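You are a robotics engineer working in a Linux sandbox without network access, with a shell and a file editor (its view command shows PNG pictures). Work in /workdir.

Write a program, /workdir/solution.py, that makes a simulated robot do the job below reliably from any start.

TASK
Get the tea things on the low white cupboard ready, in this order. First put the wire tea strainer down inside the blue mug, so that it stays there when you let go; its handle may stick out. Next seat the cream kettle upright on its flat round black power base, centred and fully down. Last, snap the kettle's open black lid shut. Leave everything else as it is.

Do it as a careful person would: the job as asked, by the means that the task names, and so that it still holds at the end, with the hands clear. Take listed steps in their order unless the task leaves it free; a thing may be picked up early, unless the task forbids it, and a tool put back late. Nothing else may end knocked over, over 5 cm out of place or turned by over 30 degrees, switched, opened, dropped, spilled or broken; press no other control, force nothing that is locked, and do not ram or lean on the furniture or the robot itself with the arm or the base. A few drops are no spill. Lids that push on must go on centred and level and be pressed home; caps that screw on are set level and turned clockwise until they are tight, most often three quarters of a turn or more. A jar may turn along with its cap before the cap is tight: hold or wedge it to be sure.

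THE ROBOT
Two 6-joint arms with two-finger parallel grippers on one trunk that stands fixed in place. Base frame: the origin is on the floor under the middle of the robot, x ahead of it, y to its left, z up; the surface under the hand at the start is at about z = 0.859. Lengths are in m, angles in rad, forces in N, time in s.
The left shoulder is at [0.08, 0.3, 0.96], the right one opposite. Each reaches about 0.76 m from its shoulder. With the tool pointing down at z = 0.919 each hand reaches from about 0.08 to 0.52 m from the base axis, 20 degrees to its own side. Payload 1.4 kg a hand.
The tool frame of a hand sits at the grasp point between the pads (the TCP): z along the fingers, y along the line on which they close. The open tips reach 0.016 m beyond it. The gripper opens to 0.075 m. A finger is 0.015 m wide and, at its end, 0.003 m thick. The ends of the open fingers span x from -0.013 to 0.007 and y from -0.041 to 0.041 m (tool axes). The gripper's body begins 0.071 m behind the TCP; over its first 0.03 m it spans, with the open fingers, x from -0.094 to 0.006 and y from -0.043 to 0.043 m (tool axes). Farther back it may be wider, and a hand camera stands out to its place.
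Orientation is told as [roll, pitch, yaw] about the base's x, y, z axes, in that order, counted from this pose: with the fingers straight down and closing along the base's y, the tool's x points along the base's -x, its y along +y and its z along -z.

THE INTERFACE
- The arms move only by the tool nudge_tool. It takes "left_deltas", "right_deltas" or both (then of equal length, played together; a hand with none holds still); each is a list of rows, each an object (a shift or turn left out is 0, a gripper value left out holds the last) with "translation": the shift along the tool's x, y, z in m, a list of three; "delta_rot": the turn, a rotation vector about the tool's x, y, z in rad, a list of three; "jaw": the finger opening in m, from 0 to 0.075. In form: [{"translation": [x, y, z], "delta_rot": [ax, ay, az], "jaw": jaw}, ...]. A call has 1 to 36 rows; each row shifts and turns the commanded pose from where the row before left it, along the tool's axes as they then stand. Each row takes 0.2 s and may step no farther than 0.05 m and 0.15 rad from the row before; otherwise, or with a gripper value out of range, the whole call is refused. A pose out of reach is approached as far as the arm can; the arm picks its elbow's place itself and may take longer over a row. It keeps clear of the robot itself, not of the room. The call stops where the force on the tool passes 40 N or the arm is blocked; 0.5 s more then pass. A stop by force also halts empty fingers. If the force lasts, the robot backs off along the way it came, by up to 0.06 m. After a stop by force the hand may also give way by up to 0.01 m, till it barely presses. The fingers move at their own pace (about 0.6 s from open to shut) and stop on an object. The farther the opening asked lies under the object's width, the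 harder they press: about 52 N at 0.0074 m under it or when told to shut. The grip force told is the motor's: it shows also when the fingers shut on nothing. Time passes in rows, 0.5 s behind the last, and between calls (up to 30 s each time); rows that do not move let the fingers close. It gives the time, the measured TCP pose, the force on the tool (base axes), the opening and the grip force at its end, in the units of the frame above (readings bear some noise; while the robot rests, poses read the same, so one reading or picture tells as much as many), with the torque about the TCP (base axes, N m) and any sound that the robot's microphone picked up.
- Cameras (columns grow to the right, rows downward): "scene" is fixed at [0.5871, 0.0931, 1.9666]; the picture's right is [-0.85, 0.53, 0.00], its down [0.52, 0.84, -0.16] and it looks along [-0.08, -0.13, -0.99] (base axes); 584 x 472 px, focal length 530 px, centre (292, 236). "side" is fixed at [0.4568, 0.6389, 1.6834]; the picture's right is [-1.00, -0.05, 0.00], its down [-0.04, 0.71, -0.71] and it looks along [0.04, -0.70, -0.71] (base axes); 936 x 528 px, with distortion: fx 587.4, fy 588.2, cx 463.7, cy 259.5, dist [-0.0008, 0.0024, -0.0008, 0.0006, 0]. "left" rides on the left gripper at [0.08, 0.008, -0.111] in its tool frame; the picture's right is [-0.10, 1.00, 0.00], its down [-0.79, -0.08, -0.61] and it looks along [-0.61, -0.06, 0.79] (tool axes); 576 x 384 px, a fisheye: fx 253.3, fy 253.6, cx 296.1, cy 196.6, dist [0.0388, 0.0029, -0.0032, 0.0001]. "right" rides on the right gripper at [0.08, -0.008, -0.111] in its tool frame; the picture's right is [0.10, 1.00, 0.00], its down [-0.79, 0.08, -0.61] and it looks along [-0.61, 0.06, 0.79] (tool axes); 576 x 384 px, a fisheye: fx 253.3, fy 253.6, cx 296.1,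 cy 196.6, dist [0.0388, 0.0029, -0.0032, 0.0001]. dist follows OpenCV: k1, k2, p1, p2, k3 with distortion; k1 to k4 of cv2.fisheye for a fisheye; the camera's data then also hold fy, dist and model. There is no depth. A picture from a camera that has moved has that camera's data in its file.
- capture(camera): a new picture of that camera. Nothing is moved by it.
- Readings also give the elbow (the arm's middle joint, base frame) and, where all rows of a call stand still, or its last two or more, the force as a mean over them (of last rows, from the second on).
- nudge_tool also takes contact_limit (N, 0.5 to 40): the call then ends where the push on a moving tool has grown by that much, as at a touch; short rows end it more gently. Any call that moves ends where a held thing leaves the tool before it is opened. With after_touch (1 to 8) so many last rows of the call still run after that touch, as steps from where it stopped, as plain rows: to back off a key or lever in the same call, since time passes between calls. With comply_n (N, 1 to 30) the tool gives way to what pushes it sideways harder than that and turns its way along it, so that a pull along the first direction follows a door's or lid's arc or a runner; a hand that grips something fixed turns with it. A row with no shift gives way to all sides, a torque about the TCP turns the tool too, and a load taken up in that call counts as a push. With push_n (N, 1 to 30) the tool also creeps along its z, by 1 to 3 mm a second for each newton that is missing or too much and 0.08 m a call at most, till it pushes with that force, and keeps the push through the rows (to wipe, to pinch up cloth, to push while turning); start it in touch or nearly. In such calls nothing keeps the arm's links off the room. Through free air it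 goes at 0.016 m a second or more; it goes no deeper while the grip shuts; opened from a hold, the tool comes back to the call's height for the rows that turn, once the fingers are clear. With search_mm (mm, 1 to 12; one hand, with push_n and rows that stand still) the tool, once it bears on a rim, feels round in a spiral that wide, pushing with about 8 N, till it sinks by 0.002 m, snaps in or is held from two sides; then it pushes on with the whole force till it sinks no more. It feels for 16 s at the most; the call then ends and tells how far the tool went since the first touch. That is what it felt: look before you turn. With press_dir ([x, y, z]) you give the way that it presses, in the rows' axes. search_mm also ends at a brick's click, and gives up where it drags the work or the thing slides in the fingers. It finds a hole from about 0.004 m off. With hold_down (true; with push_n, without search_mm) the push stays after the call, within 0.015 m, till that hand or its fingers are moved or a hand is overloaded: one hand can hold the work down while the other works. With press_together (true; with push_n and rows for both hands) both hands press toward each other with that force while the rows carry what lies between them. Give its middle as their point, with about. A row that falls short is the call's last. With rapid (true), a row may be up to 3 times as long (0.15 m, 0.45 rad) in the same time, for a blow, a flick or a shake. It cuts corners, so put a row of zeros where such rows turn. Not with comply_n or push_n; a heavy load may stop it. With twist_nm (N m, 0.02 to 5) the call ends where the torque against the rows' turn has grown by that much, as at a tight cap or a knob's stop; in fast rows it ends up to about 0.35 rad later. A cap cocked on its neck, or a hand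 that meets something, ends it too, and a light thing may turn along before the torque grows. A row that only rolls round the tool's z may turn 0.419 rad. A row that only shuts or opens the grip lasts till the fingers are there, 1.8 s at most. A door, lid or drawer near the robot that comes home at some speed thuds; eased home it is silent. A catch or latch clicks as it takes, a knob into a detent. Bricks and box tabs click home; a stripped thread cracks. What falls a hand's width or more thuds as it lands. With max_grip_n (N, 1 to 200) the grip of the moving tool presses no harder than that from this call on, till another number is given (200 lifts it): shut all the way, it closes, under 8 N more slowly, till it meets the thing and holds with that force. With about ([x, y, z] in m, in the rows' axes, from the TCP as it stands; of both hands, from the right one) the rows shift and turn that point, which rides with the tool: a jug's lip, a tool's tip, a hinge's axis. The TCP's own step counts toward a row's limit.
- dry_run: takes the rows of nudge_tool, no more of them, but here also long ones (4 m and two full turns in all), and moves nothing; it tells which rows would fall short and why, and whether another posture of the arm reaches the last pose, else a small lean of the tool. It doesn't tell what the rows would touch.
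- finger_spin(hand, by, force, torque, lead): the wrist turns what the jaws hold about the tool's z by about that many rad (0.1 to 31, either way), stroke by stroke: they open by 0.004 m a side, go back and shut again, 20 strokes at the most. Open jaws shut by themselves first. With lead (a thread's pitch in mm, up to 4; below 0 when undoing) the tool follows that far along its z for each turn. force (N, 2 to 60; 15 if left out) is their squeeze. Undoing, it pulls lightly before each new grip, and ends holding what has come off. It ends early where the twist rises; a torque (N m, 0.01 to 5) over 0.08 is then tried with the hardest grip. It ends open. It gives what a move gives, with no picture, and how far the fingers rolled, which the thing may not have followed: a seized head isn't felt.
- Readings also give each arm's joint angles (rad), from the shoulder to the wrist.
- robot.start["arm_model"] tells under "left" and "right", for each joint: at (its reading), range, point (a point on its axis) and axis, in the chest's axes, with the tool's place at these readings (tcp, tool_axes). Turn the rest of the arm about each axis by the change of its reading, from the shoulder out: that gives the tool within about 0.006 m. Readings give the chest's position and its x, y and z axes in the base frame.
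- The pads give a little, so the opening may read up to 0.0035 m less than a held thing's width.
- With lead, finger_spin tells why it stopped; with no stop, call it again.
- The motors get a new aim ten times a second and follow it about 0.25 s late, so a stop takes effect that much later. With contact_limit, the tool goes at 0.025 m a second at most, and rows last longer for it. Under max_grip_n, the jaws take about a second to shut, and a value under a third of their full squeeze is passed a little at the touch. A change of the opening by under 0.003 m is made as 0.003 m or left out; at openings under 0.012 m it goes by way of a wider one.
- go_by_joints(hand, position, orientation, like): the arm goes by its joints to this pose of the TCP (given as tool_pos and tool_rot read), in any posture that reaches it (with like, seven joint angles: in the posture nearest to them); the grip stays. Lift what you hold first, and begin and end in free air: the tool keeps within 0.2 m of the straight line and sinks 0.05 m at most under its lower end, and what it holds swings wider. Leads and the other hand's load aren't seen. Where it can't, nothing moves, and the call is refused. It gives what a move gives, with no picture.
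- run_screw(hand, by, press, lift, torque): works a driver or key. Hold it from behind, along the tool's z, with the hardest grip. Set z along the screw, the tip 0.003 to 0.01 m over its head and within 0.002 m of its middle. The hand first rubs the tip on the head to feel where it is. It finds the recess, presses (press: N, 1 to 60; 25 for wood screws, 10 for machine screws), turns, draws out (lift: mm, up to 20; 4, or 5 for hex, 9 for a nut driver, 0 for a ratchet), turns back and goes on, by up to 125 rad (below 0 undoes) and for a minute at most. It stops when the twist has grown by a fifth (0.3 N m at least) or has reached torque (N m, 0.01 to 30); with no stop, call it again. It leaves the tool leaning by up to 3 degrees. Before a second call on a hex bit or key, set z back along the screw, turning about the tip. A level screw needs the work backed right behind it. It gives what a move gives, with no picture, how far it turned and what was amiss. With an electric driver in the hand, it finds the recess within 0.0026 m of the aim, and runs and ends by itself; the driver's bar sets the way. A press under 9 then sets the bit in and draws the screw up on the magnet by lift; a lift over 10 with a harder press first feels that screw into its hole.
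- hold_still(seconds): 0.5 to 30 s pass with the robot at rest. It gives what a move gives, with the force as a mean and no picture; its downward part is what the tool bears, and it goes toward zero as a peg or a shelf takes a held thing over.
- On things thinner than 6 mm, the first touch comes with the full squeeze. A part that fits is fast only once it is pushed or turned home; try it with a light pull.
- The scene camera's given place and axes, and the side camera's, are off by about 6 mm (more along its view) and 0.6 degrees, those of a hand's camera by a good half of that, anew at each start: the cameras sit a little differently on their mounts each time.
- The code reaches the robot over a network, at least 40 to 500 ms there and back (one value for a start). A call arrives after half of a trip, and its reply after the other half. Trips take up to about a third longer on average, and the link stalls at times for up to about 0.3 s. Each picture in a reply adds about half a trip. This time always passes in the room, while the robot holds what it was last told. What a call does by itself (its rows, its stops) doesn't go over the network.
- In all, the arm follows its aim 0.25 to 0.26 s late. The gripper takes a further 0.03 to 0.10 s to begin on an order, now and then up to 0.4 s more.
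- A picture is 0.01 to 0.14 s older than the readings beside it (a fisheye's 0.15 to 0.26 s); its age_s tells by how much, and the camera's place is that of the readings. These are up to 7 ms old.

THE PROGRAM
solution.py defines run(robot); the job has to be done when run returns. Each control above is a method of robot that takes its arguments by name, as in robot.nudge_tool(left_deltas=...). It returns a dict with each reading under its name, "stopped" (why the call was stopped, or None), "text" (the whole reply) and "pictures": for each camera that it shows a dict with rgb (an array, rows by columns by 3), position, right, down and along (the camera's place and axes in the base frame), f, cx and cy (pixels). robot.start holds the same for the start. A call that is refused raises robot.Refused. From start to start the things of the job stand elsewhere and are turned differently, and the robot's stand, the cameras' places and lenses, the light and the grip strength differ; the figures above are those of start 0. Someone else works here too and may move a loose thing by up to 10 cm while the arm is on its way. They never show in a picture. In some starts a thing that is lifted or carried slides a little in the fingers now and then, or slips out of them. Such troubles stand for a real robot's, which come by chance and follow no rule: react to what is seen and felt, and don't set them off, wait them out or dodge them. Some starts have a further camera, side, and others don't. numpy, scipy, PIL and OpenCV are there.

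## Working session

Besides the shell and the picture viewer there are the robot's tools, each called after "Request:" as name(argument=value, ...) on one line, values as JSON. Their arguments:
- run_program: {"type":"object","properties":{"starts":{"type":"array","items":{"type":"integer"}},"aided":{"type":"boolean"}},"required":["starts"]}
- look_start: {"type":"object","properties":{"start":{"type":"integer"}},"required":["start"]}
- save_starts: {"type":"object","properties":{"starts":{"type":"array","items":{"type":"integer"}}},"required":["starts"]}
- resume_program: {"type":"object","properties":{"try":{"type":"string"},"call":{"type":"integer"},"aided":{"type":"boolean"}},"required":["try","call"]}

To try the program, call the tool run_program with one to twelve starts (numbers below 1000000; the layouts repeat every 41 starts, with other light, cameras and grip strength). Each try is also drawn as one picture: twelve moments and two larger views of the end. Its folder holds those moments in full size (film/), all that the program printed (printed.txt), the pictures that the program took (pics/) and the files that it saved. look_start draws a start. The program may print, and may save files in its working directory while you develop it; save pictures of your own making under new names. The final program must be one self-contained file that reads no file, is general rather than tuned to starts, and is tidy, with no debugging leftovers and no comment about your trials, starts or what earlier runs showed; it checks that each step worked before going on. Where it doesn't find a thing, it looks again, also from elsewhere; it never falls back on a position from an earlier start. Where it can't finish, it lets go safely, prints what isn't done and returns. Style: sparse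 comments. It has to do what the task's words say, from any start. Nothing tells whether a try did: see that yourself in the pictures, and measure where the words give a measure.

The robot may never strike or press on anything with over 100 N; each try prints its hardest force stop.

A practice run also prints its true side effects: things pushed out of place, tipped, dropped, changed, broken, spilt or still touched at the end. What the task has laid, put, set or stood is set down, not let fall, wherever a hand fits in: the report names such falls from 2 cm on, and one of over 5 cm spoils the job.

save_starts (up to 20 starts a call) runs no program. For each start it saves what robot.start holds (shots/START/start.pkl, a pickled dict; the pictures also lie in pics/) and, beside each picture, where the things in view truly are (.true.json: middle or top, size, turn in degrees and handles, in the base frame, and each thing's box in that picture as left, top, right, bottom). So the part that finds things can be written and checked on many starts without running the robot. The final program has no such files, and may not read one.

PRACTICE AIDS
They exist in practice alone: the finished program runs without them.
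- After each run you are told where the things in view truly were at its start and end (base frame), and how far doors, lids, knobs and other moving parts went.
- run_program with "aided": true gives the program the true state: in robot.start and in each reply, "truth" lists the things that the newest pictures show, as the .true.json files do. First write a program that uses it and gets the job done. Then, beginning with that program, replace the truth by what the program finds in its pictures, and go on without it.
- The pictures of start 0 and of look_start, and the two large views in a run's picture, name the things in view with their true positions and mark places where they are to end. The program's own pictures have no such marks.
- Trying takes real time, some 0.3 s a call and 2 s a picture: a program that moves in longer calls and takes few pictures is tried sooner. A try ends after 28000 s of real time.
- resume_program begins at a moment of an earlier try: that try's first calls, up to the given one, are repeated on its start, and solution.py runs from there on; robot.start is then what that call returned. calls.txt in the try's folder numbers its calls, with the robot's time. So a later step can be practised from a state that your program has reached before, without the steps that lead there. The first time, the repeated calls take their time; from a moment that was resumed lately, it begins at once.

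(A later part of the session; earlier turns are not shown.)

```bash
cd /workdir; sed -n 520,1000p solution.py
```

```text
        return np.mean(self.light[cells] < self.bright - 0.55)

    def mesh(self):
        """How far the picture is speckled in all directions, as wire mesh is."""
        if "mesh" not in self.maps:
            fine = np.clip((self.grey - cv2.GaussianBlur(self.grey, (0, 0), 1.5)) / np.exp(self.bright), -0.04, 0.04)
            speckle = np.sqrt(np.maximum(cv2.cornerMinEigenVal(fine, 3, 3), 0))
            speckle = cv2.medianBlur(np.minimum(4000 * speckle, 255).astype(np.uint8), 9)
            plain = np.median(speckle[(self.light > self.bright - 0.3) & (self.free > 0)])
            self.maps["mesh"] = np.float32(np.clip((speckle - plain - 8.0) / 20, 0, 1))
        return self.maps["mesh"]

    def mesh_share(self, points):
        return self.mesh()[self.cell(self.pixels(points))].mean(-1)

    def project(self, T, table):
        """Pixels of an outline and its outward normals there."""
        points, axes = place(T, table[:, :3]), np.swapaxes(T[..., :3, :3], -1, -2)
        uv = self.pixels(points)
        normal = unit(self.pixels(points + 1e-3 * table[:, 3:6] @ axes) - uv)[..., ::-1] * [-1, 1]
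        out = self.pixels(points + 1e-3 * table[:, 6:9] @ axes) - uv
        return uv, normal * np.where((normal * out).sum(-1) < 0, -1, 1)[..., None]

    def strength(self, kind, sample):
        """Edge strength, 1 for a clear edge; sample(layer, k) reads a layer k pixels outward."""
        if kind == WIRE:
            a, b = sample(self.light, 1.8), sample(self.light, -1.8)
            value = np.abs(a + b - 2 * sample(self.light, 0)) - np.abs(a - b)
        elif kind in (DARK, STEP):
            value = 2 * (sample(self.grey, 1) - sample(self.grey, -1)) / (sample(self.grey, 2.5) + sample(self.grey, -2.5))
            value = value if kind == DARK else np.abs(value)
        else:
            value = (sample(self.blue, 1) - sample(self.blue, -1)) * (-1 if kind == BLUE else 1)
        if self.fisheye and kind in (WIRE, STEP):
            value = value * (np.minimum(sample(self.mesh(), 5), sample(self.mesh(), -5)) < 0.3)
        return value / self.scales[kind]

    def edge_map(self, kind, spread):
        """For each direction, the strongest edge within about spread pixels."""
        if (kind, spread) not in self.maps:
            if spread:
                disc = cv2.getStructuringElement(cv2.MORPH_ELLIPSE, (2 * spread + 1,) * 2)
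                stack = [cv2.GaussianBlur(cv2.dilate(m, disc), (0, 0), 0.6 * spread) for m in self.edge_map(kind, 0)]
            else:
                stack = []
                for dx, dy, _ in heading(np.arange(self.TURNS) * 2 * np.pi / self.TURNS):
                    def sample(layer, k, along=0.0):
                        M = np.float32([[1, 0, along * dy - k * dx], [0, 1, -along * dx - k * dy]])
                        return cv2.warpAffine(layer, M, (self.width, self.height), borderMode=cv2.BORDER_REPLICATE)
                    value = self.strength(kind, sample)
                    value = np.minimum(sample(value, 0, 1.5), sample(value, 0, -1.5))
                    stack.append((np.clip(1.25 * value - 0.25, 0, 1) * 255 * self.free).astype(np.uint8))
            self.maps[kind, spread] = np.array(stack)
        return self.maps[kind, spread]

    def support(self, T, table, spread, unseen=0.25):
        """Mean edge strength along the outline for each of many poses in the camera's frame."""
        totals = []
        for batch in np.array_split(T, max(1, len(T) * len(table) // 200000)):
            uv, normal = self.project(batch, table)
            way = np.rint(np.arctan2(normal[..., 1], normal[..., 0]) * self.TURNS / (2 * np.pi)).astype(int) % self.TURNS
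            rows, columns = self.cell(uv)
            value = np.zeros(way.shape)
            for kind in np.unique(table[:, 9]).astype(int):
                m = table[:, 9] == kind
                value[:, m] = self.edge_map(kind, spread)[way[:, m], rows[:, m], columns[:, m]] / 255
            totals.append(np.where(self.free[rows, columns], value, unseen).mean(1))
        return np.concatenate(totals)

    def nearest_edges(self, uv, normal, kinds, reach):
        """Offset along each normal to the best edge within about reach pixels, and its clearness."""
        steps = np.arange(-reach - 1, reach + 1.01, 0.5)
        value = np.zeros((len(uv), len(steps)))
        for kind in np.unique(kinds).astype(int):
            m = kinds == kind

            def sample(layer, k):
                at = uv[m, None] + normal[m, None] * (steps + k)[:, None]
                return cv2.remap(layer, at.astype(np.float32), None, cv2.INTER_LINEAR, borderMode=cv2.BORDER_REPLICATE)
            value[m] = self.strength(kind, sample)
        peak = (value[:, 1:-1] >= value[:, 2:]) & (value[:, 1:-1] > value[:, :-2])
        merit = peak * np.sqrt(np.maximum(value[:, 1:-1], 0)) * np.exp(-0.5 * (steps[1:-1] / reach) ** 2)
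        i, n = merit.argmax(1) + 1, np.arange(len(uv))
        left, top, right = value[n, i - 1], value[n, i], value[n, i + 1]
        offset = steps[i] + 0.25 * np.clip((right - left) / np.maximum(2 * top - left - right, 1e-6), -1, 1)
        return offset, np.clip(1.5 * top - 0.45, 0, 1) * (merit.max(1) > 0)


# ---------------------------------------------------------------- where everything is

THINGS = ("kettle", "mug", "base", "strainer", "blender")
BLOCKS = ("scene", "left joints", "right joints", "left mount", "right mount", "wobble") + THINGS
BLOCK = {name: slice(6 * i, 6 * i + 6) for i, name in enumerate(BLOCKS)}
DOUBT = {"scene": [0.005, 0.005, 0.009, 0.008, 0.008, 0.008],
         "joints": [0.012, 0.03, 0.04, 0.045, 0.03, 0.05],
         "mount": [0.003, 0.003, 0.005, 0.005, 0.005, 0.005],
         "wobble": [0.0012, 0.0012, 0.0012, 0.004, 0.004, 0.004],
         "kettle": [0.008, 0.008, 0.0004, 0.002, 0.002, 0.08],
         "mug": [0.008, 0.008, 0.0004, 0.002, 0.002, 0.2],
         "base": [0.008, 0.008, 0.0005, 0.003, 0.003, 0.001],
         "strainer": [0.008, 0.008, 0.002, 0.04, 0.02, 0.08],
         "blender": [0.012, 0.012, 0.0004, 0.002, 0.002, 0.004]}
AGREES = {"kettle": 0.42, "mug": 0.28, "base": 0.5, "strainer": 0.5, "blender": 0.45}
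LYING = pose([0, 0, 0.033], turn(-0.235 * Y_AXIS))
LIES = [LYING, pose([0, 0, 0.003], turn(np.pi * X_AXIS))]
LIES += [pose([0, 0, 0.0335], turn(-0.185 * Y_AXIS) @ turn(roll * X_AXIS)) for roll in (1.3, -1.3)]
PROPPED = [pose(0.089 * np.sin(lean) * UP, turn(lean * axis)) for lean in (0.12, 0.24) for axis in circle(1, 0, 8)[0]]
BOWL = circle(0.017, -0.017, 8)[0]
ALL_ROUND = np.arange(-np.pi, np.pi, 0.05)
SEARCH_X, SEARCH_Y = (0.28, 0.86), (-0.56, 0.46)


def small_pose(v):
    return pose(v[..., :3], turn(v[..., 3:]))


def pose_change(A, B):
    D = np.linalg.inv(A) @ B
    return np.concatenate([D[..., :3, 3], turn_of(D[..., :3, :3])], -1)


def yaw_of(T):
    return np.arctan2(T[1, 0], T[0, 0])


def tilt_of(T):
    return np.arccos(np.clip(T[2, 2], -1, 1))


def strainer_in_mug(M, yaw, tilt, side):
    """Poses of the strainer, bowl down, just over the mug's floor; the handle leans along yaw."""
    c, s, side = np.cos(tilt)[..., None], np.sin(tilt)[..., None], np.asarray(side)[..., None]
    x, z = -UP * c - heading(yaw) * s, (UP * s - heading(yaw) * c) * side
    position = M[:3, 3] + UP * (MUG_FLOOR + 0.002 + 0.046 * c) - 0.002 * side * heading(yaw)
    return pose(position, np.stack([x, np.cross(z, x), z], -1))


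def strainer_on_rim(M, yaw, tilt):
    """Poses of a strainer that has caught on the mug's rim."""
    c, s = np.cos(tilt)[..., None], np.sin(tilt)[..., None]
    x, z = -UP * c - heading(yaw) * s, UP * s - heading(yaw) * c
    rim = M[:3, 3] + UP * (MUG_HEIGHT + 0.002) + 0.036 * heading(yaw)
    return pose(rim + x * np.maximum(0.072 / s - 0.047, 0.034), np.stack([x, np.cross(z, x), z], -1))


def kettle_at_rest(flat, base):
    """How a kettle rests at these places: on the cupboard, on the base, or leaning off its rim."""
    away = (flat - base)[..., :3, 3] * [1, 1, 0]
    d = np.linalg.norm(away, axis=-1, keepdims=True)
    lean = np.arcsin(0.023 / np.maximum(d - 0.0115, 0.05)) * (d > 0.085) * (d < 0.166)
    height = np.where(d > 0.085, 0.078 * np.sin(lean), np.where(d < 0.007, SEAT, 0.021))
    return pose(flat[..., :3, 3] + UP * height, turn(np.cross(UP, unit(away)) * lean) @ flat[..., :3, :3])


class Sight:
    """One Kalman filter over the cameras' mounts, the joints' offsets and the poses of the things."""

    def __init__(self):
        self.rng = np.random.default_rng(0)
        self.value = {name: np.zeros(6) if "joints" in name else np.eye(4) for name in BLOCKS if name not in THINGS}
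        self.cov = np.diag(np.concatenate([DOUBT[name.split()[-1]] for name in BLOCKS]) ** 2)
        self.holder = {}
        self.joints, self.jaw = {}, {}
        self.lid = LID_OPEN

    def read(self, reply):
        for hand in SIDE:
            self.joints[hand] = inverse(hand, read_pose(reply, hand))[0]
            self.jaw[hand] = reply[hand + "_gripper_width"]

    def posture(self, hand):
        return self.joints[hand] + self.value[hand + " joints"]

    def tool(self, hand):
        return forward(hand, self.posture(hand))[0]

    def where(self, name):
        return self.tool(self.holder[name]) @ self.value[name] if name in self.holder else self.value[name]

    def loosen(self, name, doubt, pivot=(0, 0, 0)):
        link = np.eye(6)
        link[:3, 3:] = np.cross(pivot, np.eye(3)).T
        self.cov[BLOCK[name], BLOCK[name]] += link @ np.diag(np.square(doubt)) @ link.T

    def put(self, name, T, doubt=None, holder=None):
        self.value[name] = T
        self.holder.pop(name, None)
        if holder:
            self.holder[name] = holder
        self.cov[BLOCK[name]], self.cov[:, BLOCK[name]] = 0, 0
        self.loosen(name, DOUBT[name] if doubt is None else doubt)

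    def hand_over(self, name, holder, doubt):
        """From now on the thing rides with that hand, or with none."""
        T = self.where(name)
        self.put(name, np.linalg.inv(self.tool(holder)) @ T if holder else T, doubt, holder)

    def state(self):
        return dict(self.value), self.cov.copy()

    def restore(self, state):
        self.value, self.cov = dict(state[0]), state[1].copy()

    def frames(self, camera, picture, x):
        """Poses of the camera, the tools and the things for changes x of the state."""
        def block(name):
            return self.value[name] @ small_pose(x[..., BLOCK[name]])

        poses = {h: forward(h, self.posture(h) + x[..., BLOCK[h + " joints"]])[0] for h in SIDE}
        if camera in SIDE:
            poses[camera] = poses[camera] @ block("wobble")
            poses["camera"] = poses[camera] @ picture.pose @ block(camera + " mount")
        else:
            poses["camera"] = picture.pose @ block("scene")
        for name in THINGS:
            if name in self.value:
                poses[name] = poses[self.holder[name]] @ block(name) if name in self.holder else block(name)
        return poses

    def now(self, camera, picture):
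        return self.frames(camera, picture, np.zeros(len(self.cov)))

    def prepare(self, camera, picture):
        """Ties a hand's picture to its tool and masks the robot."""
        if camera in SIDE:
            picture.pose = np.linalg.inv(forward(camera, self.joints[camera])[0]) @ picture.pose
        poses = self.now(camera, picture)
        seen_from = np.linalg.inv(poses["camera"])
        for hand in SIDE:
            if hand == camera:
                for hull in gripper_hulls(self.jaw[hand]):
                    picture.cover(place(seen_from @ poses[hand], hull), 4)
            else:
                centres, radii = robot_balls(hand, self.posture(hand), self.jaw[hand])
                picture.cover_balls(place(seen_from, centres), radii + 0.002)

    def unhidden(self, picture, poses, points, name):
        """Which points on a thing the camera sees."""
        eye = poses["camera"][:3, 3]
        keep = picture.free[picture.cell(picture.pixels(place(np.linalg.inv(poses["camera"]), points)))] > 0
        far = np.linalg.norm(eye - points, axis=1, keepdims=True)
        rays = points[:, None] + ((eye - points) / far)[:, None] * np.minimum(np.arange(0.012, 0.42, 0.011), far)[..., None]
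        for part in ("kettle", "kettle handle", "kettle lid", "mug", "blender") + ("strainer",) * ("strainer" in self.holder):
            owner = part.split()[0]
            if owner not in poses or (part == "kettle lid" and self.lid < 1) or (owner == name != "kettle"):
                continue
            gap = from_part(part, (rays - poses[owner][:3, 3]) @ poses[owner][:3, :3]).min(1)
            keep &= gap > (-0.007 if owner == name else 0.001)
        if name == "strainer" and name not in self.holder and "blender" in poses:
            # A ring seen edge-on tells nothing, and the cupboard's front edge looks like a wire.
            S = poses[name]
            keep &= not picture.fisheye or S[2, 3] > TABLE + 0.042 or abs(unit(eye - S[:3, 3]) @ S[:3, 2]) > 0.33
            behind = eye[0] + (points[:, 0] - eye[0]) * (eye[2] - TABLE) / np.maximum(eye[2] - points[:, 2], 1e-3)
            keep &= np.abs(behind - poses["blender"][0, 3] - CUPBOARD_FRONT) > 0.006
        return keep

    def in_view(self, picture, poses, name):
        """The part of a thing's outline that nothing hides, and what share of it that is."""
        T = poses[name]
        on_base = "base" in poses and np.linalg.norm((T - poses["base"])[:2, 3]) < 0.012
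        table = outline(name, spot(np.linalg.inv(T), poses["camera"][:3, 3]), self.lid, on_base)
        keep = self.unhidden(picture, poses, place(T, table[:, :3]), name)
        return table[keep], keep.mean()

    def agreement(self, picture, poses, name):
        """Share of the visible outline that lies on edges, and the share that is visible."""
        table, share = self.in_view(picture, poses, name)
        if len(table) < 8:
            return 0.0, 0.0
        uv, normal = picture.project(np.linalg.inv(poses["camera"]) @ poses[name], table)
        offset, clear = picture.nearest_edges(uv, normal, table[:, 9], 2)
        return float(np.mean(clear * (np.abs(offset) < (1.8 if picture.fisheye else 1.2)))), share

    def rough_fit(self, camera, picture, names):
        """The change of state that brings the outlines near to the edges, by sampling."""
        poses = self.now(camera, picture)
        tables = {name: self.in_view(picture, poses, name)[0] for name in names}
        tables = {name: table[::1 + len(table) // 70] for name, table in tables.items() if len(table) >= 8}
        values, vectors = np.linalg.eigh(self.cov)
        root = vectors * np.sqrt(np.maximum(values, 0))
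        best = np.zeros((1, len(root)))
        for width, spread, count in ((1.2, 6, 1500), (0.5, 4, 900), (0.25, 2, 700), (0.12, 1, 500)) if tables else ():
            draws = best[self.rng.integers(len(best), size=count)] + width * self.rng.normal(size=(count, len(root))) @ root.T
            draws = np.vstack([best, draws, np.zeros(len(root))])
            poses = self.frames(camera, picture, draws)
            seen_from = np.linalg.inv(poses["camera"])
            merit = sum(len(t) * picture.support(seen_from @ poses[name], t, spread) for name, t in tables.items())
            best = draws[np.argsort(-merit)[:8]]
        return best[0]

    def fit(self, camera, picture, names, x):
        """Iterated Kalman update from the change x; gives the new change and covariance."""
        n = len(x)
        prior = np.linalg.inv(self.cov + 1e-12 * np.eye(n))
        information = prior
        for reach in (5, 4, 3, 3, 2, 2) if picture.fisheye else (3, 3, 2, 2, 1.5):
            probes = self.frames(camera, picture, x + 1e-5 * np.vstack([np.zeros(n), np.eye(n)]))
            poses = {name: T[0] for name, T in probes.items()}
            information, pull = prior.copy(), -prior @ x
            for name in names:
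                table = self.in_view(picture, poses, name)[0]
                if len(table) < 8:
                    continue
                seen = np.linalg.inv(probes["camera"]) @ probes[name]
                link = pose_change(seen[0], seen[1:]).T / 1e-5
                uv, normal = picture.project(seen[0], table)
                offset, clear = picture.nearest_edges(uv, normal, table[:, 9], reach)
                weight = clear / (1 + (2.5 * offset / reach) ** 2)
                nudged = picture.pixels(place(seen[0] @ small_pose(1e-5 * np.eye(6)), table[:, :3]))
                J = ((nudged - uv) * normal).sum(-1).T / 1e-5
                H = J.T @ (J * weight[:, None])
                # The shapes are known to about half a millimetre, however many points agree.
                trust = np.linalg.inv(np.eye(6) + H @ np.diag(np.square([4e-4] * 3 + [3e-3] * 3)))
                information += link.T @ trust @ H @ link
                pull += link.T @ trust @ J.T @ (weight * offset)
            x = x + np.linalg.solve(information, pull)
        cov = np.linalg.inv(information)
        return x, (cov + cov.T) / 2

    def best_fit(self, camera, picture, names):
        """Merit, change of state, covariance and verdict of the best of a few fits."""
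        fits, tries = [], 4 if self.holder.get("strainer") == camera else 1
        for start in [np.zeros(len(self.cov))] + [self.rough_fit(camera, picture, names) for _ in range(tries)]:
            x, cov = self.fit(camera, picture, names, start)
            poses = self.frames(camera, picture, x)
            verdict = {name: self.agreement(picture, poses, name) for name in names}
            surprise = x @ np.linalg.solve(self.cov + 1e-12 * np.eye(len(x)), x)
            merit = sum((good - AGREES[name]) * share for name, (good, share) in verdict.items())
            fits.append((merit - 0.002 * surprise, x, cov, verdict))
        return max(fits, key=lambda f: f[0])

    def update(self, camera, picture, names, lid_may_drop=False):
        """Takes in a picture; tells for each thing how well it agrees and how much of it is in view."""
        names = [name for name in names if name in self.value]
        best = self.best_fit(camera, picture, names)
        if lid_may_drop and "kettle" in names and best[3]["kettle"][0] < 0.72:
            lid, self.lid = self.lid, LID_AJAR if self.lid > 0.5 else LID_OPEN
            flipped = self.best_fit(camera, picture, names)
            if flipped[3]["kettle"][0] > max(best[3]["kettle"][0] + 0.1, 0.55):
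                best = flipped
            else:
                self.lid = lid
        _, x, self.cov, verdict = best
        self.apply(x)
        return verdict

    def apply(self, x):
        for name in self.value:
            change = x[BLOCK[name]]
            self.value[name] = self.value[name] + change if "joints" in name else self.value[name] @ small_pose(change)
        self.put("wobble", np.eye(4))

    def lid_is_up(self, camera, picture):
        poses = self.now(camera, picture)
        K = np.linalg.inv(poses["camera"]) @ poses["kettle"]
        return picture.support(K[None], lid_outline(np.linalg.inv(K)[:3, 3], LID_OPEN), 1, 0.5)[0] > 0.5

    def bowl_merit(self, picture, poses, S):
        """The strainer's bowl has to show as mesh, all the more edge-on, and to lie on a free spot of the cupboard."""
        mesh = picture.mesh_share(place(np.linalg.inv(poses["camera"]) @ S, BOWL))
        free = S[..., 0, 3] > poses["blender"][0, 3] + CUPBOARD_FRONT if "blender" in poses else True
        for name in {"kettle", "mug", "blender"}.intersection(poses):
            free &= from_part(name, spot(np.linalg.inv(poses[name]) @ S, BOWL.mean(0))) > 0.005
        return free * np.where(np.abs(S[..., 2, 2]) > 0.7, 0.4 + 0.7 * mesh, mesh)

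    def merit(self, picture, poses, name, T):
        table, share = self.in_view(picture, {**poses, name: T}, name)
        if len(table) < 8:
            return 0.25
        seen = np.linalg.inv(poses["camera"]) @ T
        good = (self.agreement(picture, {**poses, name: T}, name)[0] + picture.support(seen[None], table, 2)[0]) / 2
        if name == "base" or (name == "blender" and not picture.fisheye):
            good *= 0.4 + 0.6 * picture.dark_share(place(seen, circle(0.05, SEAT if name == "base" else 0.356)[0]))
        if name == "strainer":
            good *= self.bowl_merit(picture, poses, T)
        return good * share + 0.25 * (1 - share)

    def polish(self, picture, poses, name, lie, flat, spin):
        """Shifts and turns a thing on the cupboard until its outline lies best."""
        seen_from = np.linalg.inv(poses["camera"])
        for width, spread in ((1.0, 2), (0.4, 1), (0.15, 1)):
            table = self.in_view(picture, {**poses, name: lie(flat)}, name)[0]
            if len(table) < 8:
                break
            d = self.rng.normal(size=(200, 3)) * width * [0.005, 0.005, spin]
            draws = pose(flat[:3, 3] + d * [1, 1, 0], turn(d[:, 2:] * UP) @ flat[:3, :3])
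            flat = draws[picture.support(seen_from @ lie(draws), table, spread).argmax()]
        return lie(flat)

    def find_mug_handle(self, picture, poses, T):
        eye, seen_from = poses["camera"][:3, 3], np.linalg.inv(poses["camera"])
        draws = T @ pose(np.zeros(3), turn(ALL_ROUND[:, None] * UP))
        merits = []
        for draw in draws:
            table = mug_handle_outline(spot(np.linalg.inv(draw), eye))
            merits.append(len(table) and len(table) * (picture.support((seen_from @ draw)[None], table, 1, 0.35)[0] - 0.35))
        return draws[np.argmax(merits)]

    def search(self, camera, picture, name, lie):
        """Merit and pose of the best place for a thing; lie turns places on the cupboard into its poses."""
        poses = self.now(camera, picture)
        seen_from, eye = np.linalg.inv(poses["camera"]), poses["camera"][:3, 3]
        turns = [0.0] if name in ("base", "blender") else np.arange(-np.pi, np.pi, np.pi / (6 if name == "mug" else 18))
        step, cell = 0.008, 0.2 if len(turns) > 1 else 0.064
        found = []
        for x0 in np.arange(*SEARCH_X, cell):
            for y0 in np.arange(*SEARCH_Y, cell):
                grid = np.mgrid[x0:min(x0 + cell, SEARCH_X[1]):step, y0:min(y0 + cell, SEARCH_Y[1]):step, 0:1].reshape(3, -1).T
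                for yaw in turns:
                    flats = shifted(standing(0, 0, yaw), grid)
                    table = outline(name, spot(np.linalg.inv(lie(standing(*grid.mean(0)[:2], yaw))), eye), self.lid)
                    if name == "blender":
                        table = table[table[:, 9] == DARK]
                    merit = picture.support(seen_from @ lie(flats), table[::1 + len(table) // 45], 3)
                    if name == "strainer":
                        merit *= self.bowl_merit(picture, poses, lie(flats))
                    found.append((merit.max(), flats[merit.argmax()]))
        found.sort(key=lambda f: -f[0])
        best, tried = (0.0, None), []
        for _, flat in found:
            if any(np.abs(pose_change(flat, other) / ([0.03] * 3 + [0.5] * 3)).max() < 1 for other in tried):
                continue
            tried.append(flat)
            T = self.polish(picture, poses, name, lie, flat, 0.09 * (len(turns) > 1))
            best = max(best, (self.merit(picture, poses, name, T), T), key=lambda b: b[0])
            if len(tried) >= 10:
                break
        if name == "mug" and best[1] is not None:
            T = self.find_mug_handle(picture, poses, best[1])
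            best = self.merit(picture, poses, name, T), T
        return best

    def search_kettle(self, camera, picture):
        """As search, for a kettle that may stand on its base and whose lid may have dropped."""
        found = []
        for self.lid in (LID_OPEN, LID_AJAR):
            found.append((*self.search(camera, picture, "kettle", lambda T: kettle_at_rest(T, self.value["base"])), self.lid))
        merit, T, self.lid = max(found, key=lambda f: f[0])
        return merit, T

    def match_handle(self, views, draws):
        """Merit and pose of the strainer, near one of the draws, whose two wires show best in all these pictures."""
        handle = np.vstack(strainer_outline(UP)[1:])
        wires = [handle[(handle[:, 0] < -0.05) & (side * handle[:, 1] > 0)] for side in (1, -1)]
        cameras = [(picture, np.linalg.inv(self.now(camera, picture)["camera"])) for camera, picture in views.items()]
        for spread, width in ((3, 1.0), (2, 0.6), (1, 0.3), (1, 0.0)):
            merits = np.array([picture.support(seen_from @ draws, wire, spread)
                               for picture, seen_from in cameras for wire in wires])
            merits = np.exp(np.log(merits + 0.02).mean(0))
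            best = draws[np.argsort(-merits)[:12]]
            steps = width * self.rng.normal(size=(720, 6)) * [0.003, 0.002, 0.002, 0.15, 0.025, 0.025]
            draws = np.vstack([best, np.repeat(best, 60, 0) @ small_pose(steps)])
        return merits.max(), best[0]

    def search_strainer(self, camera, picture):
        """As search, for a strainer that may lie any way up."""
        return max((self.search(camera, picture, "strainer", lambda T: T @ lie) for lie in LIES), key=lambda f: f[0])

    def choose_lie(self, camera, picture, eye, name, lies, doubt=None):
        """From eye, far above, a thing looks the same in all these lies; a near view tells which it is."""
        T, fits = self.value[name], []
        for lie in lies:
            x, y, _ = T[:3, 3] + (eye - T[:3, 3]) * (TABLE + lie[2, 3] - T[2, 3]) / (eye[2] - T[2, 3])
            self.put(name, standing(x, y, yaw_of(T)) @ lie, doubt)
            fits.append((self.best_fit(camera, picture, THINGS)[0], self.value[name]))
        self.put(name, max(fits, key=lambda f: f[0])[1], doubt)

    def mesh_in_mouth(self, camera, picture):
        """The share of the mug's mouth that shows the mesh's speckle; nan if the mouth is hidden."""
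        poses = self.now(camera, picture)
        mouth = place(poses["mug"], np.vstack([circle(r, 0.09, int(3000 * r))[0] for r in np.arange(0.004, 0.029, 0.003)]))
        mouth = mouth[self.unhidden(picture, poses, mouth, "mug")]
        return picture.mesh_share(place(np.linalg.inv(poses["camera"]), mouth)) if len(mouth) >= 150 else np.nan

    def cord_across_base(self, picture):
        """Whether an even ridge of light or shade runs across the base's dish in the view from above."""
        poses = self.now("scene", picture)
        grid = np.stack(np.meshgrid(*[np.arange(-100, 100)] * 2, [25]), -1).reshape(-1, 3) / 1000
        points, seen = place(poses["base"], grid), np.hypot(grid[:, 0], grid[:, 1]) < 0.068
        seen[seen] = self.unhidden(picture, poses, points[seen], "base")
        uv = picture.pixels(place(np.linalg.inv(poses["camera"]), points)).reshape(200, 200, 2)
```

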